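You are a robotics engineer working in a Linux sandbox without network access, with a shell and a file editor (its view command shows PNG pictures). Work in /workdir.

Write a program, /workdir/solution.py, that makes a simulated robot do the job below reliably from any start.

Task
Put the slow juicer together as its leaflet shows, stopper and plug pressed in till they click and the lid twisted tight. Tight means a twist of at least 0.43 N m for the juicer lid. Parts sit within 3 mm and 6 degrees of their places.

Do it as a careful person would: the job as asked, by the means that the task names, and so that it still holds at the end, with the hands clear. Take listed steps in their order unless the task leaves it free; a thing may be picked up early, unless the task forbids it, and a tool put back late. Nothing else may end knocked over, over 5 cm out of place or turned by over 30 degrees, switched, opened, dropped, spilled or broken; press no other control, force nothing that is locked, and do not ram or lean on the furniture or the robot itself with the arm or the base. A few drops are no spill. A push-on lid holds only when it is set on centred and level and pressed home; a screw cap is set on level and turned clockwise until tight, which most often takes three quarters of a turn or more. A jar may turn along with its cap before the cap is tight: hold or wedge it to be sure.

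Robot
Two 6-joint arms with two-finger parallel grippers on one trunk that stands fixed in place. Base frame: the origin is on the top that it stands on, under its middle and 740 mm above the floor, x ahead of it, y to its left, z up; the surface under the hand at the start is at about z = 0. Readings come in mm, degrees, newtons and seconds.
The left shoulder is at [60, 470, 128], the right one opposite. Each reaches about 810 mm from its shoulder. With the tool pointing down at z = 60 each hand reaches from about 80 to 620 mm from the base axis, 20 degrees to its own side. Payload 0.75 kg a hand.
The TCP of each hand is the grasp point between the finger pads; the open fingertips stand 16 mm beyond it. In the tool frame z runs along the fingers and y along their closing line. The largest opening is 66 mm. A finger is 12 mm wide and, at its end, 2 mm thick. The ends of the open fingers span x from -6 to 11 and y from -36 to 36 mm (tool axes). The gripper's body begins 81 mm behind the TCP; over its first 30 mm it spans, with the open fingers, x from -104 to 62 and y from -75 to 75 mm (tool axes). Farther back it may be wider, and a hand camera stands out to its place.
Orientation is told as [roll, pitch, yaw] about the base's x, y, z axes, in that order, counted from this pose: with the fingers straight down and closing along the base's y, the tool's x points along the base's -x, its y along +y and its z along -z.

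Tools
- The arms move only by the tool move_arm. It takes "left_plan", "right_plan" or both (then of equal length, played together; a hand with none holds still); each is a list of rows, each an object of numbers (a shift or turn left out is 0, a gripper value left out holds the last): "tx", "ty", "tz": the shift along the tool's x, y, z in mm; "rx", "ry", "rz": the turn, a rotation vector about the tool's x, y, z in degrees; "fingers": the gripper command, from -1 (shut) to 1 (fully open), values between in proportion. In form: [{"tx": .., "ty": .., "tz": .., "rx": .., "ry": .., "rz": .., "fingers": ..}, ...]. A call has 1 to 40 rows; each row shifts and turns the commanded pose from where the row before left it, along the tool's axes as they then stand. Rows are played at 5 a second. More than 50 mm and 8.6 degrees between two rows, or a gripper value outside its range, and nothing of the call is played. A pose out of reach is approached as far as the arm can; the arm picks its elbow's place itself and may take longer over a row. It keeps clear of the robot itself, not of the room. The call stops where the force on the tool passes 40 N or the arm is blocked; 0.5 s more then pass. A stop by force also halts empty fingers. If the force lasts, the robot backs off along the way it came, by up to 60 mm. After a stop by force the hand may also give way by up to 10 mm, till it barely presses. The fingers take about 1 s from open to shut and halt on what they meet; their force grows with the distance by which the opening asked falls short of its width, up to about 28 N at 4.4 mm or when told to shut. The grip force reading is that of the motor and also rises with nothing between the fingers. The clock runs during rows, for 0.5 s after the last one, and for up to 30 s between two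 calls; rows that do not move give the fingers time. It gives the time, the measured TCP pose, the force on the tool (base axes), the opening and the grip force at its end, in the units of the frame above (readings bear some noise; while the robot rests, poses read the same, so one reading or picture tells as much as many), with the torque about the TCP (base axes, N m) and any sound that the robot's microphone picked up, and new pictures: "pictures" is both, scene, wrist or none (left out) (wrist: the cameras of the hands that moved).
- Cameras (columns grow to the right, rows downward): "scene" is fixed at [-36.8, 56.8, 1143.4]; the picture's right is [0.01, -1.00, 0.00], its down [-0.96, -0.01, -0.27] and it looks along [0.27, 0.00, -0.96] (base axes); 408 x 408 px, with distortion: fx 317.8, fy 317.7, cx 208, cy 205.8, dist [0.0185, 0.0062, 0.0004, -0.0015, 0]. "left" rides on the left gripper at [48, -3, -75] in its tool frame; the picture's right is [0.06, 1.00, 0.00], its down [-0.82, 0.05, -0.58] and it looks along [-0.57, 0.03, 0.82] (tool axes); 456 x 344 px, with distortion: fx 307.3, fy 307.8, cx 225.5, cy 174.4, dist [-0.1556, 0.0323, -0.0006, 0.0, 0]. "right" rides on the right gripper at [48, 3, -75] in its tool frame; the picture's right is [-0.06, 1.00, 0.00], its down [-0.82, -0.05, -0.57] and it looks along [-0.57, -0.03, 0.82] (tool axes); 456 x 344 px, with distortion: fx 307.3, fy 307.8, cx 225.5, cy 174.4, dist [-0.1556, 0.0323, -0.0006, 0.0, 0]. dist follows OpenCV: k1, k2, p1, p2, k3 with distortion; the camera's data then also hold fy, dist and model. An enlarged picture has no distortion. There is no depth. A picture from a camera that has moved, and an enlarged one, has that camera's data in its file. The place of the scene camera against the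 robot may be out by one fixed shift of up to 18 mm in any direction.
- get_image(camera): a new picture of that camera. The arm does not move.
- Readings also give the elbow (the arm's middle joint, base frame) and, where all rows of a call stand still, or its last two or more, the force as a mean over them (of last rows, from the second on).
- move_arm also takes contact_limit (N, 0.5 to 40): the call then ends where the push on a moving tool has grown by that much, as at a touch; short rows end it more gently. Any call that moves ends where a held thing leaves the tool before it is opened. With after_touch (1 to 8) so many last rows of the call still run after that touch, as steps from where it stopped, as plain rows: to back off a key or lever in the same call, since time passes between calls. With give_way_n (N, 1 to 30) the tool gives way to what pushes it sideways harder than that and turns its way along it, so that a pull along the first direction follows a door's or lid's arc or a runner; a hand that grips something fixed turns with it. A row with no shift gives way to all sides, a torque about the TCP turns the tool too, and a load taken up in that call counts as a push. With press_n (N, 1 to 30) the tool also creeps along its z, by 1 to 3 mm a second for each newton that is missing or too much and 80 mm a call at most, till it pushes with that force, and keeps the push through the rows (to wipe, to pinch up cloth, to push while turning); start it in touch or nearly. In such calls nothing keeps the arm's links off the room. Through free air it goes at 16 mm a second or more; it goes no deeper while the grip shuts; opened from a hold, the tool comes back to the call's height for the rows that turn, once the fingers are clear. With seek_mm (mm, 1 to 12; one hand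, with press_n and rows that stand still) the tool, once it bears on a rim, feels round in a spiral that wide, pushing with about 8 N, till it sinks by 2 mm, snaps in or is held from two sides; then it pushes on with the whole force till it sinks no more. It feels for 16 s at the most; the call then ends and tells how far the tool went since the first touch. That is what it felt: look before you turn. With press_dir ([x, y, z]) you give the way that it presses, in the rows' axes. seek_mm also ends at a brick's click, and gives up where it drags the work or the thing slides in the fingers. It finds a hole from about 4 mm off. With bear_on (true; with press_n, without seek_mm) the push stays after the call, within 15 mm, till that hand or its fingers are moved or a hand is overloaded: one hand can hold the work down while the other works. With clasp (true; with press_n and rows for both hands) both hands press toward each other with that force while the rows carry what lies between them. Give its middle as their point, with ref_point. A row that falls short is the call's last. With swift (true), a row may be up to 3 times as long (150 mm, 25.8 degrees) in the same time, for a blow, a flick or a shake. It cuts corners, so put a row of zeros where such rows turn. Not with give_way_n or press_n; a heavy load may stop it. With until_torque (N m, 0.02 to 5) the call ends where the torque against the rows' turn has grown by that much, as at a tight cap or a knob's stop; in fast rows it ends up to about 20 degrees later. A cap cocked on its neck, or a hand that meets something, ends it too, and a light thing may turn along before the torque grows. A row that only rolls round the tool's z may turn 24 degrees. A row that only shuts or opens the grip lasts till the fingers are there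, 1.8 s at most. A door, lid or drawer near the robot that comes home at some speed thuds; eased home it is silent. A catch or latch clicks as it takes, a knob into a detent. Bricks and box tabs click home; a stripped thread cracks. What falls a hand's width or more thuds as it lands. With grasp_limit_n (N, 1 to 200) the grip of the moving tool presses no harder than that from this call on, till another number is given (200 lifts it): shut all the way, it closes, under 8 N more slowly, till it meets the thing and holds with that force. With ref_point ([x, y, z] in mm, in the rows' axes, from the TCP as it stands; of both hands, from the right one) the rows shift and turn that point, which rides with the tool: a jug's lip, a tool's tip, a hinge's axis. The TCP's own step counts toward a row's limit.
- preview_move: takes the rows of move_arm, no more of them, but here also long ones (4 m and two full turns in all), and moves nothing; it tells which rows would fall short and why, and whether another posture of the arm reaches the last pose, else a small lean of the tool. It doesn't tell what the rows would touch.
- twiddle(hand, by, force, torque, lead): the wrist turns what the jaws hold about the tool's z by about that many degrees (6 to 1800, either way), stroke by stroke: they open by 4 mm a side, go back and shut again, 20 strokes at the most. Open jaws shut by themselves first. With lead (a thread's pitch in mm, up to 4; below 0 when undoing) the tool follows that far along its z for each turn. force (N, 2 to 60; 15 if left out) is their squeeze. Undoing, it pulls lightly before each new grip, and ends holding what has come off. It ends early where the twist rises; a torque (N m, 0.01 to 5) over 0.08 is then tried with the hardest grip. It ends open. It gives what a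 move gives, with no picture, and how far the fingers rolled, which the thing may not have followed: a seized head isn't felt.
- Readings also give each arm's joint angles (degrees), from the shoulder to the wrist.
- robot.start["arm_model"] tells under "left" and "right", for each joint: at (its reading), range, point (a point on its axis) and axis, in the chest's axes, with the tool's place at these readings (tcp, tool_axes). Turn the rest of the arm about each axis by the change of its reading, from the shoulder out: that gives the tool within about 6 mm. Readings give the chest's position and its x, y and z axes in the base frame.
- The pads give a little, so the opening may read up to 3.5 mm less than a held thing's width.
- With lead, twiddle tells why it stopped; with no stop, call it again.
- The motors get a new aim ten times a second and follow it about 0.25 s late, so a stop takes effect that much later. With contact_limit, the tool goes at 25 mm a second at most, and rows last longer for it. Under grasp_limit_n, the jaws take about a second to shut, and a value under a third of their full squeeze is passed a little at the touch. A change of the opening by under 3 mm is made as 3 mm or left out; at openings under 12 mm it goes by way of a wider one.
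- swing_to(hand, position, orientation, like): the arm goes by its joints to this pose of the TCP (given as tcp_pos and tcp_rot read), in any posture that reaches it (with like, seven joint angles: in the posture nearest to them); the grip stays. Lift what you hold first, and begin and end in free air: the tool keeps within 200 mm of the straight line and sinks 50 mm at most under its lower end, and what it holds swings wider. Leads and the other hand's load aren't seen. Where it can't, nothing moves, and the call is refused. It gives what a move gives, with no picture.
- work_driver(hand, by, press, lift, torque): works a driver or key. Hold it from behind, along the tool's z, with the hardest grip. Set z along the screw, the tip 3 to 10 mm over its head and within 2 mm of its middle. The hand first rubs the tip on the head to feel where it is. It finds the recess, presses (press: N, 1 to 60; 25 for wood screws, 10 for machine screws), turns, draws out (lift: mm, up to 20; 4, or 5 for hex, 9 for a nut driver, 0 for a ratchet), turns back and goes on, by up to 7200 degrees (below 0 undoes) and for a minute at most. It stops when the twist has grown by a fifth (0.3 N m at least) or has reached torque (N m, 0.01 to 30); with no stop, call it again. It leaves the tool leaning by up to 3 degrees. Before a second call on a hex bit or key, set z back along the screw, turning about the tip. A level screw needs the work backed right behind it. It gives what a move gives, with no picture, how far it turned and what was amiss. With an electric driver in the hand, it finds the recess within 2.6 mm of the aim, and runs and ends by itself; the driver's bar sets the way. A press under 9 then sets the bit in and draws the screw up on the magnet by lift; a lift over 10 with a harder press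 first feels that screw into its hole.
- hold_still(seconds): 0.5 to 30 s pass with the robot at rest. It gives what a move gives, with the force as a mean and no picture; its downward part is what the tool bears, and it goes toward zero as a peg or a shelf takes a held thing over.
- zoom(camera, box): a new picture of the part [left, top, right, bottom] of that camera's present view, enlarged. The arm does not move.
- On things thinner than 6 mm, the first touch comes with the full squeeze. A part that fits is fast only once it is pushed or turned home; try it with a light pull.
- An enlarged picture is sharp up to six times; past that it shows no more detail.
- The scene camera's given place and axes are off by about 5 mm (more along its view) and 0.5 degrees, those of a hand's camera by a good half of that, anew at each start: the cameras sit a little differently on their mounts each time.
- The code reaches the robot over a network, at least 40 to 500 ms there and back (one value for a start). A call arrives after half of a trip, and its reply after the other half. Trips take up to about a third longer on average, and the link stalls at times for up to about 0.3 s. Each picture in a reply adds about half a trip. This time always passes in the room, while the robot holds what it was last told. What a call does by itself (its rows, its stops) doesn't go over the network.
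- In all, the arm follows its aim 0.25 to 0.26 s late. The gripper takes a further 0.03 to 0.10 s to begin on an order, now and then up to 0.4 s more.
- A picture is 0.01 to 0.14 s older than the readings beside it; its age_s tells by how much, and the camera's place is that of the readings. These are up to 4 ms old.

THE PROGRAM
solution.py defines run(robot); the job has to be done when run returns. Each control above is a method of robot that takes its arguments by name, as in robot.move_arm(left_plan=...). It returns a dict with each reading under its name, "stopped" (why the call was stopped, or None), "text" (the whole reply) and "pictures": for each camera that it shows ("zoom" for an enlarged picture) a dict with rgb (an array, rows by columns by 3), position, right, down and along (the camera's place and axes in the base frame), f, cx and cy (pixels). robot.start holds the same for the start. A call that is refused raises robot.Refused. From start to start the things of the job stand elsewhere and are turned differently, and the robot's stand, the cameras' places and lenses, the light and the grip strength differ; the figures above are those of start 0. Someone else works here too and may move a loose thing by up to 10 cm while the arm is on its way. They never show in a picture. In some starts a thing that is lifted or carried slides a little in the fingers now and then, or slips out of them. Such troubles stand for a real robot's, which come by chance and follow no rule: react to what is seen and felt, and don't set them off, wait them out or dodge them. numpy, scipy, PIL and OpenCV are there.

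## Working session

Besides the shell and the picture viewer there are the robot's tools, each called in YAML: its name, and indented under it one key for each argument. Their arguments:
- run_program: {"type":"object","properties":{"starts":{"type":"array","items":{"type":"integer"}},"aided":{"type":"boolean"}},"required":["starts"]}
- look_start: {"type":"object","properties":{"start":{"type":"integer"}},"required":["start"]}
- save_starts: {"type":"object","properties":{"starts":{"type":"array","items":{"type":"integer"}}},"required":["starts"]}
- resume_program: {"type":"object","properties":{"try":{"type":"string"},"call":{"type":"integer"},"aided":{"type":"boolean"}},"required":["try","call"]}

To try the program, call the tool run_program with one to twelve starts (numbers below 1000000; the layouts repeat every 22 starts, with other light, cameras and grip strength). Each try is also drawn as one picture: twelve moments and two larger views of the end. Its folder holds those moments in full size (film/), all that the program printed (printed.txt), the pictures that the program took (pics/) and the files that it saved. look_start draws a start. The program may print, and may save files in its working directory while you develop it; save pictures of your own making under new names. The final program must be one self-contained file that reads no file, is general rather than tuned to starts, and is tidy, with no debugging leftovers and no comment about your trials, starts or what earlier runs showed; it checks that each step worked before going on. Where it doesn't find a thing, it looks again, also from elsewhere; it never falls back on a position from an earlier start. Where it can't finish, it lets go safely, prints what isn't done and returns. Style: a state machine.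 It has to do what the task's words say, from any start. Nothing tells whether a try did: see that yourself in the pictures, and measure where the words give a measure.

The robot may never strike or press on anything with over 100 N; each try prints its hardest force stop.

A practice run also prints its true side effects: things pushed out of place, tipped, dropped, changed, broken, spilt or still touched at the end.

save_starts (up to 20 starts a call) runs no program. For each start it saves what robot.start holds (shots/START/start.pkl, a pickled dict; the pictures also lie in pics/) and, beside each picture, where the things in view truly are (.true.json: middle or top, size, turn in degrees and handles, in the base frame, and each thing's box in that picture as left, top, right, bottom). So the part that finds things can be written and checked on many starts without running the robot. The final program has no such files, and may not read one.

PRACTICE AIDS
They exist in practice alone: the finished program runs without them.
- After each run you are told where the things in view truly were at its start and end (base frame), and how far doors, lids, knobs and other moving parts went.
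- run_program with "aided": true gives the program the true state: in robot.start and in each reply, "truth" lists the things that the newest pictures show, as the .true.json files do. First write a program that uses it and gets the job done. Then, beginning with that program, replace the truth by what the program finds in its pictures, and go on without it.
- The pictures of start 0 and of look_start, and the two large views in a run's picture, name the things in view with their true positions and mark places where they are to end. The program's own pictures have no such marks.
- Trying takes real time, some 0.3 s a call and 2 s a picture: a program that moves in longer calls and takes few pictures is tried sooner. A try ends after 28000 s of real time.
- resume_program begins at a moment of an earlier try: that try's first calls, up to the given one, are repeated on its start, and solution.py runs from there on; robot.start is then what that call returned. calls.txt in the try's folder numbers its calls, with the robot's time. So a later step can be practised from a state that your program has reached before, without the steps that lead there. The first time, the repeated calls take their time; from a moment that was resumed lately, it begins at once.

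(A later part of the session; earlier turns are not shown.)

```bash
cd /workdir && cat src/c_vision.py src/e_room.py
```

```text
# ---------------------------------------------------------------- pictures

def camera_pose(shot):
    pose = shift(*shot["position"])
    left, _, right = np.linalg.svd(np.array([shot["right"], shot["down"], shot["along"]], float).T)
    pose[:3, :3] = left @ right
    return pose


class Picture:
    """A camera picture with the camera's pose, its edges by direction and its colours."""

    BINS = 12

    def __init__(self, shot, pose=None, blockers=()):
        self.rgb = shot["rgb"]
        self.pose = camera_pose(shot) if pose is None else pose
        self.focal = np.array([shot["f"], shot.get("fy") or shot["f"]], float)
        self.centre = np.array([shot["cx"], shot["cy"]], float)
        self.lens = shot.get("dist")
        self.size = np.array(self.rgb.shape[1::-1])
        self.blockers = list(blockers)
        self.hidden = np.zeros(self.rgb.shape[:2], np.uint8)
        self.plain = cv2.GaussianBlur(self.rgb.astype(np.float32) / 255, (0, 0), 0.9)
        self.linear = cv2.GaussianBlur((self.rgb.astype(np.float32) / 255) ** 2, (0, 0), 0.8)
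        self.edge_distance = self.find_edges()

    def find_edges(self):
        """For each direction, how far every pixel is from an edge that runs this way."""
        soft = cv2.GaussianBlur(np.sqrt(self.plain + 0.03), (0, 0), 0.7)
        dx, dy = cv2.Sobel(soft, -1, 1, 0), cv2.Sobel(soft, -1, 0, 1)
        xx, xy, yy = (dx * dx).sum(2), (dx * dy).sum(2), (dy * dy).sum(2)
        angle = 0.5 * np.arctan2(2 * xy, xx - yy)
        size = 1000 * np.sqrt((xx + yy + np.hypot(xx - yy, 2 * xy)) / 2)
        floor = float(np.clip(1.8 * np.median(size), 35, 70))
        edges = cv2.Canny((size * np.cos(angle)).astype(np.int16), (size * np.sin(angle)).astype(np.int16),
                          floor, 1.7 * floor, L2gradient=True) > 0
        maps = []
        for k in range(self.BINS):
            along = np.abs((angle / np.pi * self.BINS - k + self.BINS / 2) % self.BINS - self.BINS / 2) < 1.1
            maps.append(cv2.distanceTransform((~(edges & along)).astype(np.uint8), cv2.DIST_L2, 3))
        return np.minimum(np.array(maps), 60).astype(np.float16)

    def project(self, points):
        local = (np.asarray(points, float) - self.pose[:3, 3]) @ self.pose[:3, :3]
        flat = np.clip(local[..., :2] / np.maximum(local[..., 2:], 1e-3), -1.6, 1.6)
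        if self.lens is not None:
            k1, k2, p1, p2, k3 = self.lens
            x, y, rr = flat[..., 0], flat[..., 1], (flat ** 2).sum(-1)
            gain = 1 + rr * (k1 + rr * (k2 + rr * k3))
            flat = np.stack([x * gain + 2 * p1 * x * y + p2 * (rr + 2 * x * x),
                             y * gain + 2 * p2 * x * y + p1 * (rr + 2 * y * y)], -1)
        return flat * self.focal + self.centre

    def normals(self, points, tangents):
        along = unit(self.project(points + 0.1 * tangents) - self.project(points))
        return np.c_[along[:, 1], -along[:, 0]]

    def scale(self, point):
        """Pixels per mm at this point."""
        return self.focal[0] / max(norm(point - self.pose[:3, 3]), 1.0)

    def hide(self, corners):
        """Leaves out what lies behind the body with these corners."""
        cv2.fillConvexPoly(self.hidden, cv2.convexHull(self.project(corners).astype(np.int32)), 1)

    def holds(self, points, margin=4):
        pixels = self.project(points)
        return ((pixels > margin) & (pixels < self.size - 1 - margin)).all(-1) & (self.hidden[self.index(pixels)] == 0)

    def sees(self, points, blockers):
        """Which points lie in the picture with nothing known between them and the camera."""
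        seen = self.holds(points)
        rays = self.pose[:3, 3] - points
        length, rays = norm(rays), unit(rays)
        for shape, pose in [*blockers, *self.blockers]:
            middle = apply(pose, (0, 0, shape.height / 2)) - points
            nearest = (middle * rays).sum(1)
            near = seen & (norm(middle - nearest[:, None] * rays) < shape.bound) & (nearest > -shape.bound)
            if near.any():
                steps = np.maximum(nearest[near] - shape.bound, 0.8)[:, None] + np.arange(0, 2 * shape.bound, 1.5)
                back = np.linalg.inv(pose)
                path = apply(back, points[near])[:, None] + steps[..., None] * (rays[near] @ back[:3, :3].T)[:, None]
                seen[near] = ~(shape.blocks(path) & (steps < length[near, None] - 15)).any(1)
        return seen

    def index(self, pixels):
        column, row = np.moveaxis(np.clip(pixels + 0.5, 0, self.size - 1).astype(np.int32), -1, 0)
        return row, column

    def nearness(self, pixels, normals, tolerance):
        """From 1 on an edge of the right direction down to 0 far from any."""
        bins = np.round(np.arctan2(normals[:, 1], normals[:, 0]) / np.pi * self.BINS).astype(int) % self.BINS
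        distance = self.edge_distance[(bins, *self.index(pixels))].astype(np.float32)
        return 1 / (1 + (distance / tolerance) ** 2)

    def edge_offsets(self, pixels, normals, reach):
        """The way along each normal to the best edge within reach, and whether there is one."""
        steps = np.arange(-reach - 1, reach + 1.01, 0.5)
        spots = (pixels[:, None] + steps[:, None] * normals[:, None]).astype(np.float32)
        profile = cv2.remap(self.linear, spots, None, cv2.INTER_LINEAR, borderMode=cv2.BORDER_REPLICATE)
        slope, steps = norm(profile[:, 2:] - profile[:, :-2]), steps[1:-1]
        contrast = slope / (profile[:, 1:-1].mean(2) + 0.01) ** 0.75
        peaks = np.zeros_like(slope)
        peaks[:, 1:-1] = contrast[:, 1:-1] * ((slope[:, 1:-1] >= slope[:, 2:]) & (slope[:, 1:-1] > slope[:, :-2]))
        best = np.clip(np.argmax(np.sqrt(peaks) * np.exp(-(steps / reach) ** 2), 1), 1, len(steps) - 2)
        each = np.arange(len(pixels))
        before, top, after = (slope[each, best + k] for k in (-1, 0, 1))
        fine = np.clip(0.25 * (before - after) / (before - 2 * top + after - 1e-9), -0.25, 0.25)
        return steps[best] + fine, peaks[each, best] > 0.035


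@dataclass
class Fit:
    pose: np.ndarray
    support: float = 0.0
    seen: float = 0.0
    merit: float = -1.0
    information: np.ndarray = None


def moved(pose, frame, step):
    return frame @ screw(step) @ inverse(frame) @ pose


def pixel_rates(picture, points, frame):
    """Pixels of the points, and how they change with each shift and turn in this frame."""
    pixels = picture.project(points)
    moves = [np.broadcast_to(frame[:3, k], points.shape) for k in range(3)]
    moves += [np.radians(np.cross(frame[:3, k], points - frame[:3, 3])) for k in range(3)]
    return pixels, np.array([(picture.project(points + 0.01 * move) - pixels) / 0.01 for move in moves])


def outline(picture, shape, pose, blockers):
    """The shape's edge points and tangents that show in the picture, in the shape's frame."""
    points, tangents = shape.edges(apply(np.linalg.inv(pose), picture.pose[:3, 3]))
    seen = picture.sees(apply(pose, points), [(shape, pose), *blockers])
    return points[seen], tangents[seen]


def refine(pictures, shape, guess, frame, spread, step, blockers):
    """Least squares on the nearest edges, starting from a step away from the guess."""
    loose = 1 / np.maximum(spread, 1e-3) ** 2
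    step = step.copy()
    for reach in (3.5, 2.5, 2, 1.5, 1.5):
        pose = moved(guess, frame, step)
        if reach > 2:
            outlines = [outline(picture, shape, pose, blockers) for picture in pictures]
        information, pull, hits = np.zeros((6, 6)), np.zeros(6), []
        for picture, (points, tangents) in zip(pictures, outlines):
            if len(points) < 8:
                continue
            points = apply(pose, points)
            normals = picture.normals(points, tangents @ pose[:3, :3].T)
            pixels, rates = pixel_rates(picture, points, frame @ shift(*step[:3]))
            offsets, found = picture.edge_offsets(pixels, normals, reach)
            rates = (rates * normals).sum(2)
            noise = math.hypot(0.3, 0.12 * picture.scale(points.mean(0)))
            weight = found / (1 + (offsets / max(noise, reach / 3.5)) ** 2) / noise ** 2 / 4
            information += (rates * weight) @ rates.T
            pull += (rates * weight) @ offsets
            hits.append(picture.nearness(pixels, normals, 1.0 + noise))
        if not hits:
            return Fit(guess)
        step += np.linalg.solve(information + np.diag(loose), pull - loose * step)
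    hits = np.concatenate(hits)
    merit = hits.mean() * len(hits) / (len(hits) + 15) - 0.004 * (loose * step ** 2).sum()
    return Fit(moved(guess, frame, step), float(np.mean(hits > 0.5)), len(hits) / len(shape.points), merit, information)


def fit(pictures, shape, guess, spread, frame=None, blockers=(), tries=3):
    """The pose near the guess that best explains the pictures' edges.

    spread is the guess's uncertainty: three shifts and three turns in frame (the guess's own if left out).
    """
    frame = guess if frame is None else frame
    spread = np.array(spread, float)
    random = np.random.default_rng(0)
    views = []
    for picture in pictures:
        points, tangents = outline(picture, shape, guess, blockers)
        if len(points) >= 8:
            every = 1 + len(points) // 130
            points = apply(guess, points[::every])
            views.append((picture, picture.normals(points, tangents[::every] @ guess[:3, :3].T),
                          *pixel_rates(picture, points, frame)))
    if not views:
        return Fit(guess)
    across = np.concatenate([(rates * normals).sum(2) for _, normals, _, rates in views], 1)
    metric = across @ across.T / across.shape[1]

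    def scores(steps, tolerance):
        near = [picture.nearness(pixels + np.tensordot(steps, rates, 1), normals, tolerance)
                for picture, normals, pixels, rates in views]
        return np.concatenate(near, 1).mean(1) - 0.004 * ((steps / np.maximum(spread, 1e-3)) ** 2).sum(1)

    def apart(steps, step):
        return np.sqrt((((steps - step) @ metric) * (steps - step)).sum(-1))

    width = math.sqrt(np.diag(metric) @ spread ** 2)
    steps = random.normal(size=(6000, 6)) * spread * 1.2
    steps[0] = 0
    tolerance = max(1.5, width / 7)
    while True:
        ranked, leaders = steps[np.argsort(-scores(steps, tolerance))[:600]], []
        while len(ranked) and len(leaders) < (12 if tolerance > 1.5 else tries):
            leaders.append(ranked[0])
            ranked = ranked[apart(ranked, ranked[0]) > 1.2 * tolerance]
        if tolerance <= 1.5:
            break
        scatter = np.linalg.inv(metric / (0.8 * tolerance) ** 2 + np.diag(2 / np.maximum(spread, 1e-4) ** 2))
        jitter = random.normal(size=(200, 6)) @ np.linalg.cholesky(scatter).T
        steps = (np.array(leaders)[:, None] + jitter).reshape(-1, 6)
        tolerance = max(1.5, tolerance * 0.6)
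    return max((refine(pictures, shape, guess, frame, spread, step, blockers) for step in leaders),
               key=lambda found: found.merit)


# ---------------------------------------------------------------- room

def box_points(low, high, spacing=20):
    axes = [np.linspace(a, b, 2 + int((b - a) / spacing)) for a, b in zip(low, high)]
    return np.stack(np.meshgrid(*axes), -1).reshape(-1, 3)


def table_points(low, high, step):
    return np.array([(x, y, 0.0) for x in np.arange(low[0], high[0], step) for y in np.arange(low[1], high[1], step)])


HAND_BODY = np.concatenate([box_points((-36, -83, -106), (36, 83, -66), 25), box_points((42, -26, -98), (70, 26, -66)),
                            box_points((-110, -28, -141), (-40, 28, -79), 25)])
FINGER = np.array([(2.5 + side * (6 + 0.3 * depth), thick, 16 - depth) for side in (-1, 0, 1) for depth, thick in
                   ((0, 2), (8, 5), (16, 8), (24, 13), (31, 17), (43, 22), (56, 26), (70, 26))])
SHEET = np.array([(x, y, z) for x, z in ((-97, 0), (40, 270), (100, 0)) for y in (-205, 205)], float)


def hand_points(opening):
    finger = FINGER + (0, opening / 2, 0)
    return np.concatenate([finger, finger * (1, -1, 1), HAND_BODY])


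def bodies(arm):
    """The corners of an arm's stand, links and hand."""
    _, shoulder, elbow, wrist, _, _, tool = arm.frames(arm.joints)
    joints = [frame[:3, 3] for frame in (shoulder, elbow, wrist, tool @ shift(0, 0, -100))]
    cube = box_points((-35,) * 3, (35,) * 3, 100)
    stand = np.r_[box_points((-220, -55, -128), (55, 55, -60), 300), cube, circle(100, -116)[0]]
    return [np.r_[a + cube, b + cube] for a, b in zip(joints, joints[1:])] + [
        apply(arm.stand, stand), apply(tool, hand_points(arm.opening))]


class Room:
    """What stands where, and how near the arms come to it."""

    def __init__(self):
        self.poses, self.seated = {}, set()
        self.leaflet = shift(2000)
        self.last_seen, self.in_vain, self.strayed = {}, [], set()

    def lose(self, name):
        """Notes that a part isn't where it was thought to be."""
        self.in_vain.append((name, self.poses.pop(name)[:3, 3]))

    def doubt(self, name, places):
        """How much speaks against a part having got to these places."""
        doubt = np.clip((norm(places - self.last_seen.get(name, places)) - 110) / 1000, 0, 0.25)
        return doubt + sum(0.1 * (norm(places - place) < 30) for other, place in self.in_vain if other == name)

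    def seat(self, part):
        return self.poses[part.parent] @ shift(part.x, 0, part.z)

    def shift(self, change, names):
        self.poses.update({name: change @ self.poses[name] for name in names})

    def resting_spots(self):
        """Where a part that has fallen may lie: on the table, and on the level faces of the juicer."""
        spots, square = [table_points(*TABLE, 4)], table_points((-180, -72), (180, 72), 3)
        radius = norm(square)
        faces = [(Base.TRAY, radius > 67), (Base.DECK + Drum.FLOOR * ("drum" in self.seated), radius < 54)]
        spots += [apply(self.poses["base"], square[inside] + height * UP) for height, inside in faces]
        return np.concatenate(spots)

    def blockers(self, but=None):
        return [(SHAPES[name], pose) for name, pose in self.poses.items() if name != but]

    def gaps(self, points, but=None, table=True, fixtures=True):
        """How far each point is from the leaflet, the table, the robot's stands, what lies beyond them, and the parts."""
        sheet = apply(inverse(self.leaflet), points)
        gaps = np.maximum(box_gap(sheet, (-97, -205, 0), (100, 205, 270)),
                          0.44 * (sheet[:, 2] - 12) - 0.9 * (sheet[:, 0] + 97))
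        if table:
            gaps = np.minimum(gaps, points[:, 2] + 6)
        if fixtures:
            stands = np.c_[points[:, 0] - 60, np.abs(points[:, 1]) - 470, points[:, 2]]
            gaps = np.minimum.reduce([
                gaps, cylinder_gap(points, 47, 0, 85), box_gap(points, (-300, -32, 0), (22, 32, 900)),
                cylinder_gap(stands, 100, 0, 15), cylinder_gap(stands, 68, 0, 150),
                box_gap(points, (150, 440, 0), (900, 1200, 40)), box_gap(points, (0, -1200, 0), (900, -600, 60)),
                box_gap(points, (350, -1200, 0), (900, -720, 270))])
        for name, pose in self.poses.items():
            shape = SHAPES[name]
            near = norm(points - pose[:3, 3]) < shape.bound + shape.height / 2 + 70
            if name != but and near.any():
                gaps[near] = np.minimum(gaps[near], shape.gap(apply(inverse(pose), points[near]), name in self.seated))
        return gaps

    def clearance(self, arm, path, points, but=None):
        """The least gap along a path of joint readings, of the arm's links and of points that ride with the tool."""
        spots, radii = [], []
        for joints in path:
            _, _, elbow, wrist, _, _, tool = arm.frames(joints)
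            spots += [apply(tool, points), np.linspace(elbow[:3, 3], wrist[:3, 3], 7),
                      apply(tool, [(0, 0, -130), (0, 0, -165)])]
            radii += [np.zeros(len(points)), np.full(9, 42.0)]
        return float((self.gaps(np.concatenate(spots), but) - np.concatenate(radii)).min())

    def route(self, arm, goal, points):
        """Up, over and down to the goal's joint readings, no higher and no more roundabout than it takes."""
        pairs = sorted(itertools.product(self.risers(arm, arm.aim, points), self.risers(arm, goal, points)),
                       key=lambda pair: len(pair[0][0]) + len(pair[1][0]))
        random = np.random.default_rng(len(self.seated))
        ways = [(pair, np.zeros(6)) for pair in pairs]
        ways += [(pairs[random.integers(len(pairs))], random.normal(size=6) * (0, 10, 15, 15, 15, 50))
                 for _ in range(200)]
        best, best_score = None, -np.inf
        for ((up, up_gap), (down, down_gap)), detour in ways:
            if best_score >= (14 if detour.any() else 28):
                break
            count = 2 + int(max(norm(arm.tool(up[-1])[:3, 3] - arm.tool(down[-1])[:3, 3]) / 24,
                                (np.abs(up[-1] - down[-1]) + 2 * np.abs(detour)).max() / 5))
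            shares = np.linspace(0, 1, count + 1)
            shares = (shares + shares ** 2 * (3 - 2 * shares))[:, None] / 2
            over = list(np.clip(up[-1] + (down[-1] - up[-1]) * shares + detour * np.sin(np.pi * shares),
                                np.minimum(LOWEST, np.minimum(up[-1], down[-1])), HIGHEST + 2))
            if min(up_gap, down_gap) > best_score + 1:
                score = min(self.clearance(arm, over, points), up_gap, down_gap, 28.0)
                if score > best_score + 1 or score == 28:
                    best, best_score = up[1:] + over + down[::-1][1:], score
        if best_score < 5:
            raise Trouble(f"the {arm.side} arm has no free way")
        return best

    def risers(self, arm, joints, points):
        """Ways up from these joint readings, of growing height, each with its clearance."""
        pose, path, ways, gap = arm.tool(joints), [joints], [], np.inf
        spare = max(0.0, 28 - self.clearance(arm, path, points))
        for rise in range(0, 280, 20):
            if rise:
                higher = arm.reach(shift(0, 0, 20) @ pose)
                stretched = higher is None or higher[2] < min(32, path[-1][2])
                path = path + [path[-1] - (0, 2.5, 0, 0, 0, 0) if stretched else higher]
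                pose = arm.tool(path[-1])
                gap = min(gap, self.clearance(arm, path[-1:], points) + spare)
            if rise in (0, 40, 80, 140, 200, 260):
                ways.append((path, gap))
        return ways
```

```bash
cd /workdir && cat src/d_arm.py
```

```text
# ---------------------------------------------------------------- arms

class Trouble(Exception):
    """A step did not work; the state machine decides what follows."""


JOINT_AXES = (2, 1, 1, 2, 1, 2)
LINKS = (shift(), shift(), shift(60, 0, 300), shift(0, 0, 300), shift(), shift())
HAND = 199.7
LOWEST = np.array([-170, -98, 21, -100, 14, -168.0])
HIGHEST = np.array([170, 65, 168, 100, 122, 168.0])
STIFFNESS = np.radians([43, 265, 227, 10.4, 37, 10.4]) * 1000    # N mm per degree
FINGERTIPS = np.array([2.5, 0.0, 16.0])
ROW_KEYS = ("tx", "ty", "tz", "rx", "ry", "rz")


def chain(joints):
    """The frames of the six joints and of the tool, from the shoulder."""
    frames = [np.eye(4)]
    for link, axis, angle in zip(LINKS, JOINT_AXES, joints):
        frames.append(frames[-1] @ link @ spin(axis, angle))
    return frames[1:] + [frames[-1] @ shift(0, 0, HAND)]


def solve(pose):
    """The elbow-up joint angles for a tool pose from the shoulder; a pose too far away stretches the arm."""
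    x, y, z = pose[:3, 3] - HAND * pose[:3, 2]
    reach, upper = math.hypot(x, y), math.hypot(60, 300)
    span = max(math.hypot(reach, z), 10.0)
    fold = math.acos(min(1.0, (upper ** 2 + span ** 2 - 300 ** 2) / (2 * upper * span)))
    rise = math.atan2(reach, z) - fold
    forearm = math.degrees(math.atan2(reach - upper * math.sin(rise), z - upper * math.cos(rise)))
    waist, shoulder = bearing((x, y)), math.degrees(rise - math.atan2(60, 300))
    wrist = (spin(2, waist) @ spin(1, forearm)).T @ pose
    return np.array([waist, shoulder, forearm - shoulder, bearing(wrist[:2, 2]), tilt(wrist),
                     bearing((-wrist[2, 0], wrist[2, 1]))])


class Arm:
    """One arm: its calibrated kinematics, and moves that allow for the sag and friction of its joints."""

    def __init__(self, robot, side):
        self.robot, self.side = robot, side
        self.outward = 1 if side == "left" else -1
        self.shoulder = shift(60, 470 * self.outward, 128)
        self.sounds = ""
        self.calibrate(np.zeros(18))
        self.note(robot.start)
        self.mount = inverse(self.reading) @ camera_pose(robot.start["pictures"][side])
        self.lose_track()

    def calibrate(self, errors):
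        """Takes the errors of the six joints, of the arm's stand and of the camera's mount."""
        self.errors = np.array(errors)
        self.stand = self.shoulder @ screw(errors[6:12])
        self.mount_error = screw(errors[12:])

    def note(self, reply):
        turn = Rotation.from_euler("xyz", reply[f"{self.side}_tcp_rot"], degrees=True).as_rotvec(degrees=True)
        self.reading = screw(np.r_[reply[f"{self.side}_tcp_pos"], turn]) @ TOOL_DOWN
        self.joints = solve(inverse(self.shoulder) @ self.reading)
        self.opening = reply[f"{self.side}_opening"]
        self.sounds += str(reply.get("heard") or "")
        self.reply = reply

    @property
    def empty(self):
        return self.opening < 0.8

    def frames(self, joints):
        return [self.stand @ frame for frame in chain(joints + self.errors[:6])]

    def tool(self, joints=None):
        return self.stand @ chain((self.joints if joints is None else joints) + self.errors[:6])[-1]

    def camera(self, joints=None):
        return self.tool(joints) @ self.mount @ self.mount_error

    def reach(self, pose, spare=0.0):
        """The joint readings at which the tool truly has this pose, or None."""
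        joints = solve(inverse(self.stand) @ pose) - self.errors[:6]
        return joints if ((joints > LOWEST + spare) & (joints < HIGHEST - spare)).all() else None

    def look(self):
        shot = self.robot.get_image(camera=self.side)["pictures"][self.side]
        return Picture(shot, self.camera(), [(Fingers(self.opening), self.tool())])

    @staticmethod
    def trailing(joints):
        """How far each joint rests from its command through weight, and through friction against its motion."""
        reach = norm(chain(joints)[3][:2, 3])
        return (np.array([0, 0.65 - 0.0036 * reach, -0.1, 0, 0, 0]),
                np.array([0.13, 0.45 + 0.0014 * reach, 0.45, 0.1, 0.2, 0.1]))

    def order(self, joints):
        """The pose to command so that the joints come to rest at these readings."""
        sag, friction = self.trailing(joints)
        return self.shoulder @ chain(joints + sag + friction * self.slack + self.trim)[-1]

    def pushing(self, point):
        """The force with which the shoulder, beyond its friction, pushes down at a point that rides with the tool."""
        lead = self.aim + self.trim - self.joints + self.trailing(self.aim)[1] * (self.slack - 1)
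        return lead[1] * STIFFNESS[1] / norm((apply(self.tool(), point) - self.stand[:3, 3])[:2])

    def lose_track(self):
        self.aim, self.slack, self.trim = self.joints, np.zeros(6), np.zeros(6)
        self.command, self.exact = self.reading, False

    def synchronise(self):
        """Makes the commanded pose known again, if a call has changed it by itself."""
        if self.exact:
            return
        self.lose_track()
        pose = self.order(self.aim)
        turn = Rotation.from_matrix((pose @ TOOL_DOWN)[:3, :3]).as_euler("xyz", degrees=True)
        self.note(self.robot.swing_to(hand=self.side, position=pose[:3, 3].tolist(), orientation=turn.tolist(),
                                      like=list(self.reply[f"{self.side}_joint angles"])))
        self.command, self.exact = pose, True

    def play(self, rows, **options):
        for first in range(0, len(rows), 40):
            self.note(self.robot.move_arm(**{f"{self.side}_plan": rows[first:first + 40]}, **options))
            astray = first + 40 >= len(rows) and self.exact and norm((self.reading - self.command)[:3, 3]) > 45
            if self.reply["stopped"] or "short by" in self.reply["text"] or astray:
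                self.lose_track()
                raise Trouble(f"the {self.side} arm {self.reply['stopped'] or 'falls short'}")

    def rows(self, path, stride=48.0):
        """One row or more for each of these joint readings."""
        rows = []
        for joints in path:
            self.slack = np.clip(self.slack + (joints - self.aim) / (0.06, 0.5, 0.2, 0.2, 0.2, 0.2), -1, 1)
            self.aim, first, last = joints, self.command, self.order(joints)
            step = unscrew(inverse(first) @ last)
            count = 1 + int(max(norm(step[:3]) / stride, norm(step[3:]) / 8.3))
            for k in range(count):
                pose = between(first, last, (k + 1) / count)
                rows.append(dict(zip(ROW_KEYS, unscrew(inverse(self.command) @ pose).tolist())))
                self.command = pose
        return rows

    def follow(self, path, opening=None):
        rows = self.rows(path) + [{}]
        if opening is not None:
            rows[0]["fingers"] = opening / 33 - 1
        self.play(rows)

    def slide(self, pose, step=12.0, opening=None):
        """Moves straight to a pose, in rows of so many mm."""
        if self.reach(pose, -4) is None:
            raise Trouble(f"the {self.side} arm does not reach there")
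        first = self.tool(self.aim)
        way = unscrew(inverse(first) @ pose)
        count = 1 + int(max(norm(way[:3]), 4 * norm(way[3:])) / step)
        self.follow([solve(inverse(self.stand) @ between(first, pose, (k + 1) / count)) - self.errors[:6]
                     for k in range(count)], opening)

    def correct(self, pose):
        """Slides to a pose from where the tool really is, so that the joints' trailing so far is made up for."""
        self.trim += self.aim - self.joints
        self.aim = self.joints
        self.slide(pose, 4)

    def miss(self, pose, point):
        """The way from a point that rides with the tool to its place at this pose."""
        return apply(pose, point) - apply(self.tool(), point)

    def nudge(self, point, miss):
        """Adds a small level correction by the waist and wrist, whose friction is least."""
        share = np.array([1, 0, 0, 0.5, 1, 0])
        rates = np.array([self.miss(self.tool(self.joints + step), point) for step in np.diag(share)])[:, :2]
        step = 0.8 * share * (rates @ np.linalg.solve(rates.T @ rates + 0.3 * np.eye(2), miss[:2]))
        self.slack = np.clip(self.slack + step / (0.08, 1, 1, 0.3, 0.3, 1), -1, 1)
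        self.trim += step

    def settle(self, pose, point, tolerance=0.5):
        """Brings a point that rides with the tool straight over or under its place at this pose."""
        for _ in range(7):
            if norm(self.miss(pose, point)[:2]) < tolerance:
                break
            self.nudge(point, self.miss(pose, point))
            self.follow([self.aim])

    def sink(self, pose, point, stride=3.5, near=0.0):
        """Lowers the tool to a pose in short steps and returns the height left.

        It ends early where the tool bears on something, or merely stalls if it is that near.
        """
        steered, stalled = np.zeros(2), 0.0
        for _ in range(40):
            miss = self.miss(pose, point)
            if miss[2] > -0.7:
                break
            wanted = steered + miss[:2]
            wanted *= 5 / max(5.0, norm(wanted))
            self.nudge(point, wanted - steered)
            steered, step = wanted, min(stride, max(1.5, 0.3 - miss[2]))
            self.slide(shift(0, 0, (apply(self.tool(self.aim), point) - apply(pose, point))[2] - step) @ pose, 2.5)
            stalled = stalled + step if self.miss(pose, point)[2] - miss[2] < 0.4 * step else 0.0
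            if self.pushing(point) > 6 and stalled or stalled > (4 if -miss[2] < near else 10):
                break
        return -self.miss(pose, point)[2]

    def line_up(self, pose, point, clear, tolerance):
        """Comes from at least 11 mm higher to a clear height straight above a pose."""
        self.correct(shift(0, 0, clear + 7) @ pose)
        self.sink(shift(0, 0, clear) @ pose, point)
        self.settle(pose, point, tolerance)

    def come_down(self, pose, point, clear, tolerance, near=0.0):
        self.line_up(pose, point, clear, tolerance)
        return self.sink(pose, point, near=near)

    def rise(self, height):
        self.aim, self.trim = self.joints, np.zeros(6)
        self.slide(shift(0, 0, height) @ self.tool(), 5)

    def bear_down(self, pose, point, force):
        """Holds the tool over a pose at its present height, and pushes straight down at a point that rides with it."""
        pose = shift(0, 0, -self.miss(pose, point)[2]) @ pose
        aim = self.reach(pose, -4)
        if aim is None:
            raise Trouble(f"the {self.side} arm does not reach there")
        self.trim = np.array([frame[:3, axis] @ np.cross(apply(pose, point) - frame[:3, 3], -force * UP)
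                              for frame, axis in zip(self.frames(aim), JOINT_AXES)]) / STIFFNESS
        self.aim, self.slack = aim, np.clip(self.trim / 0.2, -1, 1)
        self.play(self.rows([aim], 5) + [{}, {}])

    def press(self, force):
        """Lets the arm's own control push straight down with this force for a while."""
        down = self.tool()[:3, :3].T @ -UP
        self.note(self.robot.move_arm(**{f"{self.side}_plan": [{}] * 12}, press_n=force, press_dir=down.tolist()))
        self.lose_track()

    def roll(self, angle):
        """Turns the last joint; returns the torque against a clockwise turn, seen from above."""
        count = 1 + int(abs(angle) / 8)
        self.follow([self.aim + (0, 0, 0, 0, 0, angle * (k + 1) / count) for k in range(count)])
        return self.reply[f"{self.side}_wrist_torque"][2]

    def grip(self, opening, force=200):
        """Sets the fingers to an opening, or shuts them with a limited force."""
        self.play([{"fingers": opening / 33 - 1}] + [{}] * 4, grasp_limit_n=force)
```

```bash
cd /workdir && cat src/f_parts.py src/g_scene.py
```

```text
# ---------------------------------------------------------------- parts and grasps

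@dataclass
class Part:
    """Where a part belongs and how the fingers take it."""

    name: str
    parent: str             # what it is seated on
    x: float                # its seat in the parent's frame
    z: float
    entry: float            # how far it is lowered from where it first meets what is there
    offset: float           # from its axis to the middle of what the fingers take
    width: float            # of what the fingers take
    tips: float             # height of the fingertips on it
    squashes: tuple = (1,)  # the shares of its width that the grip may leave it
    squeeze: float = 200
    drop: float = 0.0       # how far above the seat it is let go
    spare: float = 16.0     # by how much the fingers open wider than what they take

    @property
    def shape(self):
        return SHAPES[self.name]

    @property
    def opening(self):
        return min(66.0, self.width + self.spare)

    def grasp(self, turn, lean, side):
        """The tool's pose in the part's frame; it leans about the closing line."""
        tips = shift(0, side * self.offset, self.tips + 6 * abs(math.sin(math.radians(lean))))
        return spin(2, turn) @ tips @ spin(1, -lean) @ TOOL_DOWN @ shift(*3 * (abs(lean) > 60) * UP - FINGERTIPS)


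PARTS = [
    Part("pulp cup", "base", Base.RING_X, Base.TRAY, 5, 34.3, 3, 54),
    Part("juice cup", "base", -Base.RING_X, Base.TRAY, 5, 34.3, 3, 54),
    Part("sieve", "juice cup", 0, 56, 11, 32.1, 10, 17, (0.63, 0.66, 0.7, 0.75), drop=3),
    Part("drum", "base", 0, Base.DECK, 34, 56.1, 4, 30),
    Part("stopper", "drum", Drum.JUICE_X, 14, 9, 0, 20, 12, (0.93,)),
    Part("plug", "drum", Drum.PULP_X, 14, 9, 0, 28, 12, (0.93,)),
    Part("seal", "base", 0, 110, 9, 0, 24, 1.5, (0.81,), 6, drop=20),
    Part("cage", "base", 0, 110, 45, 45.25, 4.5, 47.5, spare=11),
    Part("strainer", "base", 0, 110, 55, 39.25, 4.5, 59.5),
    Part("auger", "base", 0, 120, 52, 0, 13.5, 58),
    Part("lid", "base", 0, 145.3, 9, 0, 43.4, 69, drop=3),
    Part("hopper", "base", 0, 225, 12, 45.75, 4.5, 27),
    Part("pusher", "base", 0, 194.3, 66, 0, 24.6, 60),
]
# How the fingers take a toppled part across its body.
BODY_HOLDS = {"auger": {"width": 50, "tips": 15}, "pusher": {"width": 34, "tips": 22}, "stopper": {"tips": 9},
              "plug": {"tips": 9}, "strainer": {"width": 58, "tips": 1}, "sieve": {"width": 56, "tips": 2}}
BUNGS = ("stopper", "plug")
PUSH_FITS = (*BUNGS, "seal")
STANDING_FREE = ("pulp cup", "juice cup", "sieve")
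BACK = shift(0, 0, -55)
LEANS = [0] + [side * lean for lean in (10, 20, 30, 40, 50, 60, 75, 90, 105, 120, 135, 150) for side in (1, -1)]
TURNS = np.arange(0, 360, 15.0)


@dataclass
class Move:
    """One carry of a part, to its seat or to a free spot of the table."""

    part: Part
    arm: Arm
    grasp: np.ndarray       # the tool in the part's frame
    source: np.ndarray
    target: np.ndarray
    to_seat: bool
    cost: float
    touch_up: bool = False  # the part stands in its seat under a spout and is only shifted a little
    holding: bool = False
    setbacks: int = 0

    @property
    def entry(self):
        return self.part.entry if self.to_seat and not self.touch_up else 1.0

    @property
    def foot(self):
        """The middle of the part's underside, in the tool frame."""
        return inverse(self.grasp)[:3, 3]

    def tool(self, height=0.0):
        """The tool's pose with the part so far above its target."""
        return shift(0, 0, height) @ self.target @ self.grasp

    def height(self):
        return -self.arm.miss(self.tool(), self.foot)[2]


def awkwardness(room, arm, part, pose, rise, limit):
    """How ill a tool pose suits the arm, with the ways up and back from it, and how little room the hand has."""
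    path = []
    for stop in (pose, shift(0, 0, rise) @ pose, pose @ BACK):
        path.append(arm.reach(stop, 3))
        if path[-1] is None:
            return np.inf
    _, _, elbow, roll, pitch, twist = np.abs(path).T
    cost = ((max(0, 40 - elbow.min()) / 14) ** 2 + (max(0, 60 - elbow[0]) / 18) ** 2 + (roll.max() / 60) ** 2
            + (twist.max() / 200) ** 2 + (max(0, 35 - pitch.min()) / 10) ** 2)
    if part.name in PUSH_FITS and pose[2, 3] > Base.DECK:
        cost += (max(0, 68 - elbow[0]) / 8) ** 2
    gap = room.clearance(arm, path, hand_points(part.opening), part.name) if cost < limit else -np.inf
    return cost + 3 * (max(0, 14 - gap) / 10) ** 2 + 8 * max(0, 1.5 - gap)


def best_turn(room, arm, part, place, grasp, rise, limit=45.0):
    """The cost and pose of the turn about the part's own axis at which a grasp suits this place best."""
    best, lying = (np.inf, place), 45 < tilt(place) < 135
    if lying:
        place = place @ spin(2, bearing(place[2, :2]))
    for turn in (0,) if part.shape.keyed else (0, 180) if lying else TURNS:
        turned = place @ spin(2, turn)
        cost = awkwardness(room, arm, part, turned @ grasp, rise, min(limit, best[0]))
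        if cost < min(limit, best[0]):
            best = cost, turned
    return best


def plan_move(room, arms, part, source, target, to_seat, limit=20.0):
    """The move whose arm and grasp suit both the place where the part is and its target, or None."""
    best, least = None, (tilt(source) + tilt(target)) / 2
    for lean, arm, side, turn in itertools.product(LEANS, arms, (1, -1) if part.offset else (1,),
                                                   TURNS if part.shape.keyed else (0,)):
        grasp, cost = part.grasp(turn, lean, side), ((abs(lean) - least) / 20) ** 2
        if cost >= limit or abs(lean) > 60 and (part.offset or least < 60):
            continue
        picking, taken = best_turn(room, arm, part, source, grasp, 30, limit - cost)
        if cost + picking < limit:
            rise = part.entry + 22 if to_seat else 28
            putting, put = best_turn(room, arm, part, target, grasp, rise, limit - cost - picking)
            if cost + picking + putting < limit:
                limit = cost + picking + putting
                best = Move(part, arm, grasp, taken, put, to_seat, limit)
    return best


def free_spots(room, part, near):
    """Places on the table with room for the part and the fingers, well apart, the nearest to a point first."""
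    spots = table_points((130, -400), (580, 330), 20)
    gaps = np.min([room.gaps(spots + (0, 0, z), part.name, table=False) for z in (8, 45)], axis=0)
    spots = spots[gaps > part.shape.bound + 20]
    while len(spots):
        spot = spots[np.argmin(norm(spots[:, :2] - near[:2]))]
        spots = spots[norm(spots - spot) > 45]
        yield standing(*spot, bearing(room.poses["base"][:, 0]))


def plan(room, arms, part):
    """The part's next move: to its seat, or first to a spot where it stands better for that; None if there is none."""
    source, seat = room.poses[part.name], shift(0, 0, part.drop) @ room.seat(part)
    best = plan_move(room, arms, part, source, seat, True) if tilt(source) < 45 else None
    limit = best.cost - 6 if best else 36.0
    for spot in itertools.islice(free_spots(room, part, (source + seat)[:3, 3] / 2), 24 * (tilt(source) < 115)):
        if limit < 4:
            break
        onward = plan_move(room, arms, part, spot, seat, True, min(limit, 20))
        move = onward and plan_move(room, arms, part, source, spot, False, min(limit - onward.cost, 24))
        if move:
            best, limit = move, move.cost + onward.cost - 4
    if tilt(source) > 45:
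        return plan_laying(room, arms, part, source, 2 * best.cost - 12 if best else 40.0) or best
    return best


def plan_laying(room, arms, part, source, limit):
    """The move that lays a toppled part on its side such that it can then be stood up, or None."""
    best, holds = None, [part]
    if part.name in BODY_HOLDS:
        holds = [replace(part, offset=0, **BODY_HOLDS[part.name])] + holds * (tilt(source) < 115)
    rest = min(part.shape.rests(), key=lambda pose: abs(tilt(pose) - 90))
    rest = shift(*apply(rest, (0, 0, part.shape.height / 2)) * (-1, -1, 0)) @ rest
    for spot in itertools.islice(free_spots(room, part, np.array([380, -400 if source[1, 3] < 0 else 300])), 10):
        for yaw in range(0, 360, 30) if limit > 4 else ():
            lying = spot @ spin(2, yaw) @ rest
            onward = plan_move(room, arms, part, lying, spot, False, min(limit, 20) / 2)
            for hold in holds if onward else ():
                move = plan_move(room, arms, hold, source, lying, False, limit - 2 * onward.cost)
                if move:
                    best, limit = move, move.cost + 2 * onward.cost - 2
    return best


# ---------------------------------------------------------------- calibration

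ERROR_SPREAD = np.array([0.6, 0.6, 0.6, 3, 3, 3, 8, 8, 4, 0.5, 0.5, 0.5, 2.5, 2.5, 2.5, 0.4, 0.4, 0.4])


def viewpoint(arm, point, turn, pitch, roll, distance):
    """The tool pose from which the hand's camera looks at a point; turn counts from the arm's own bearing."""
    heading = bearing(point - arm.shoulder[:3, 3])
    pose = spin(2, heading) @ spin(1, -pitch) @ spin(0, roll) @ spin(2, turn) @ TOOL_DOWN
    camera = pose @ arm.mount
    pose[:3, 3] = point - distance * camera[:3, 2] - camera[:3, 3]
    return pose


def adjust(arm, base, base_spread, sightings):
    """Fits the arm's errors and the base's place to sightings (joints, base in the camera, weight)."""
    def placed(values):
        return base @ standing(values[18], values[19], 0, values[20])

    def misses(values):
        arm.calibrate(values[:18])
        out = [values / np.r_[ERROR_SPREAD, base_spread]]
        for joints, seen, weight in sightings:
            miss = weight @ unscrew(inverse(arm.camera(joints) @ seen) @ placed(values))
            out.append(miss / (1 + miss @ miss / 40) ** 0.35)
        return np.concatenate(out)

    values = least_squares(misses, np.r_[arm.errors, 0, 0, 0], x_scale=np.r_[ERROR_SPREAD, base_spread]).x
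    arm.calibrate(values[:18])
    return placed(values)


def sighting(joints, picture, found):
    doubt = np.linalg.inv(found.information + 1e-3 * np.eye(6)) + np.diag([0.25, 0.25, 0.25, 0.08, 0.08, 0.08]) ** 2
    return joints, inverse(picture.pose) @ found.pose, np.linalg.cholesky(np.linalg.inv(doubt)).T


# ---------------------------------------------------------------- finding the parts

TABLE = np.array([(-60.0, -700.0), (820.0, 520.0)])
TILES = [(x, y) for x in (200, 540) for y in (-420, -80, 260)]


def overhead(robot):
    """Enlarged pictures of the scene camera, joined into one that looks straight down, at a pixel to the mm."""
    whole = robot.get_image(camera="scene")["pictures"]["scene"]
    view = Picture(whole)
    shots = [whole]
    for x, y in TILES:
        middle = np.array([x, y, 30.0])
        half = min(210 * view.scale(middle), view.size.min() / 2)
        centre = np.clip(view.project(middle), half, view.size - half)
        box = np.r_[centre - half, centre + half].tolist()
        shots.append(robot.zoom(camera="scene", box=box)["pictures"]["zoom"])
    return join(shots)


def join(shots):
    (x, y, height), (near, right), (far, left) = shots[0]["position"], *TABLE
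    floor = np.stack(np.meshgrid(np.arange(far, near, -1), np.arange(left, right, -1), [0.0], indexing="ij"), -1)[:, :, 0]
    rgb, weights = np.zeros(floor.shape, np.float32), np.full(floor.shape[:2], 1e-6, np.float32)
    for shot in shots:
        view = Picture(shot)
        pixels = view.project(floor).astype(np.float32)
        inside = np.minimum(pixels, view.size - 1 - pixels).min(-1)
        weight = np.clip(inside, 0, 20 if shot is not shots[0] else 0.01)
        rgb += weight[..., None] * cv2.remap(shot["rgb"], pixels, None, cv2.INTER_CUBIC)
        weights += weight
    return {"rgb": (rgb / weights[..., None]).astype(np.uint8), "position": (x, y, height), "right": (0, -1, 0),
            "down": (-1, 0, 0), "along": (0, 0, -1), "f": height, "cx": left - y, "cy": far - x}


def first(items):
    return items[0]


def tints(picture):
    """Every pixel's colour, in the terms of COLOURS."""
    red, green, blue = np.moveaxis(np.log(picture.plain + 0.03), -1, 0)
    light = (red + green + blue) / 3
    table = table_points((50, -450), (520, 350), 10)
    table = table[picture.sees(table, ())]
    light -= np.median(light[picture.index(picture.project(table))] if len(table) else light)
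    return np.dstack([red - green, blue - green, light])


class Finder:
    """Searches a picture for things that rest on the table, by their colours and edges."""

    SURE = 0.33

    def __init__(self, picture, room):
        self.picture, self.room, self.colours = picture, room, tints(picture)
        self.shade = 1.0 if picture.blockers else 0.35     # a hand casts shadows, and its camera sees little table

    def likeness(self, colours, name):
        """From 1 for the colour of this thing down to 0."""
        colour = np.array(COLOURS[name], np.float32)
        spread = np.r_[0.1 + 0.2 * np.abs(colour[:2]), self.shade].astype(np.float32)
        return 1 / (1 + (((colours - colour) / spread) ** 2).sum(-1) / 4) ** 2

    def leaflet(self):
        """The leaflet's place, from the front edge of the sheet behind the base, or None."""
        base = self.room.poses["base"]
        xs, ys = base[0, 3] + np.arange(120, 450, 2.0), base[1, 3] + np.arange(-400, 400, 4.0)
        spots = np.stack(np.meshgrid(xs, ys, [0.0], indexing="ij"), -1)[:, :, 0]
        paper = self.likeness(self.colours[self.picture.index(self.picture.project(spots))], "leaflet") > 0.4
        share = cv2.blur(paper.astype(np.float32), (104, 3))
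        rows = np.flatnonzero(share.max(1) > 0.7)
        if len(rows):
            row = share[min(rows[0] + 2, len(xs) - 1)]
            return standing(xs[rows[0]] + 92, ys[row > row.max() - 0.02].mean())
        return None

    def matches(self, shape, rest, alike, spots):
        """How well a shape in this rest pose matches at each spot."""
        picture, scores = self.picture, np.zeros(len(spots))
        cells = spots[:, 0] // 130 * 100 + spots[:, 1] // 130
        for cell in np.unique(cells):
            middle = spots[cells == cell].mean(0)
            pose, offsets = shift(*middle) @ rest, (spots[cells == cell] - middle)[:, None]
            points, tangents = outline(picture, shape, pose, ())
            if len(points) >= 8:
                every = 1 + len(points) // 70
                points, skin = apply(pose, points[::every]), apply(pose, shape.skin[::3])
                skin = skin[picture.sees(skin, [(shape, pose)])]
                normals = picture.normals(points, tangents[::every] @ pose[:3, :3].T)
                edges = picture.nearness(picture.project(points + offsets), normals, 3 * picture.scale(middle))
                colour = alike[picture.index(picture.project(skin + offsets))].sum(1) / max(len(skin), 1)
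                scores[cells == cell] = edges.mean(1) * (0.4 + colour)
        return scores

    def colour(self, name, pose):
        """How well the picture has the thing's colour where it would show."""
        skin = apply(pose, SHAPES[name].skin)
        skin = skin[self.picture.sees(skin, [(SHAPES[name], pose), *self.room.blockers(name.replace("spouts", "drum"))])]
        colours = self.colours[self.picture.index(self.picture.project(skin))]
        return self.likeness(colours, name).sum() / (len(skin) + 3)

    def in_view(self, name, pose):
        return self.picture.holds(apply(pose, SHAPES[name].skin)).mean() > 0.6

    def confirm(self, name, guess):
        """The score and pose of a thing that rests near the guess."""
        shape = SHAPES[name]
        frame = shift(*apply(guess, (0, 0, shape.height / 2)))
        spread = (3, 3, 0, 0, 0, 5 * (shape.keyed or 1 < tilt(guess) < 179))
        guess = self.turn_drum(guess) if name == "drum" else guess
        found = fit([self.picture], shape, guess, spread, frame, self.room.blockers(name))
        return found.merit * (0.4 + self.colour(name, found.pose)), found.pose

    def turn_drum(self, drum):
        """The drum's pose with the turn at which its black spouts show best, the narrow and the wide one."""
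        turns = sorted(range(0, 180, 5), key=lambda turn: -self.colour("spouts", drum @ spin(2, turn)))
        other = next(turn for turn in turns if 20 < abs(turn - turns[0]) < 160)
        fits = [fit([self.picture], SHAPES["spouts"], drum @ spin(2, turn + half), (2.5, 2.5, 0, 0, 0, 4),
                    blockers=self.room.blockers("drum")) for turn in (turns[0], other) for half in (0, 180)]
        return max(fits, key=lambda found: (found.merit + 1) * (1 + self.colour("spouts", found.pose))).pose

    def candidates(self, name, rests, spots, count=4):
        """The best places for a thing among these spots, as pairs of score and pose."""
        picture, shape, alike = self.picture, SHAPES[name], self.likeness(self.colours, name)
        spots, guesses, unexplained = spots[picture.holds(spots)], [], alike.copy()
        for other, pose in self.room.blockers("base"):
            hull = cv2.convexHull(picture.project(apply(pose, other.points)).astype(np.int32))
            cv2.fillConvexPoly(unexplained, hull, 0.1)
        for rest in rests if len(spots) else ():
            middle = apply(rest, (0, 0, shape.height / 2))
            width = 1 + int(min(2 * shape.radius, 110) * picture.scale(spots.mean(0)))
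            promise = cv2.blur(unexplained, (width, width))[picture.index(picture.project(spots + middle[2] * UP))]
            promise *= 1 - 3 * self.room.doubt(name, spots)
            yaws = range(0, 180, 12) if shape.keyed else range(0, 360, 15) if 1 < tilt(rest) < 179 else (0,)
            hopeful, own = spots[np.argsort(-promise)[:12000 if len(yaws) == 1 else 3000]], []
            for yaw in yaws:
                pose = spin(2, yaw) @ shift(-middle[0], -middle[1]) @ rest
                scores = self.matches(shape, pose, alike, hopeful)
                for _ in range(count):
                    best = np.argmax(scores)
                    own.append((scores[best], shift(*hopeful[best]) @ pose))
                    scores[norm(hopeful - hopeful[best]) < shape.radius / 2] = 0
            guesses += sorted(own, key=first)[-count:]
        return sorted((self.confirm(name, guess) for _, guess in guesses), key=first, reverse=True)

    def find(self, names, spots, toppled):
        """Puts into the room those of these parts that show at one of the spots, the surest first."""
        room, found = self.room, []
        spots = spots[room.gaps(spots + 6 * UP, table=False, fixtures=False) > 0]
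        for name in names:
            rests = SHAPES[name].rests()[:None if toppled else 1]
            found += [(score - room.doubt(name, pose[:3, 3]), name, pose)
                      for score, pose in self.candidates(name, rests, spots) if score > self.SURE - 0.06 * toppled]
        for score, name, pose in sorted(found, key=first, reverse=True):
            inside = room.gaps(apply(pose, SHAPES[name].skin), table=False, fixtures=False) < -2
            if score > self.SURE / 2 and name not in room.poses and inside.mean() < 0.1 and self.in_view(name, pose):
                room.poses[name] = pose
                room.last_seen.setdefault(name, pose[:3, 3])
                if toppled:
                    room.strayed.add(name)


def best_rest(finders, name, spots):
    """The score and pose of the way to rest at one of these spots that best explains several pictures of a part."""
    shape, blockers, best = SHAPES[name], finders[0].room.blockers(name), (0.0, None)
    guesses = [guess for finder in finders for rest in shape.rests() for guess in finder.candidates(name, [rest], spots, 2)]
    for _, guess in sorted(guesses, key=first)[-14:]:
        found = fit([finder.picture for finder in finders], shape, guess, (3, 3, 3, 5, 5, 6),
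                    shift(*apply(guess, (0, 0, shape.height / 2))), blockers)
        colour = np.mean([finder.colour(name, found.pose) for finder in finders])
        best = max(best, (found.merit * (0.4 + colour), found.pose), key=first)
    return best
```

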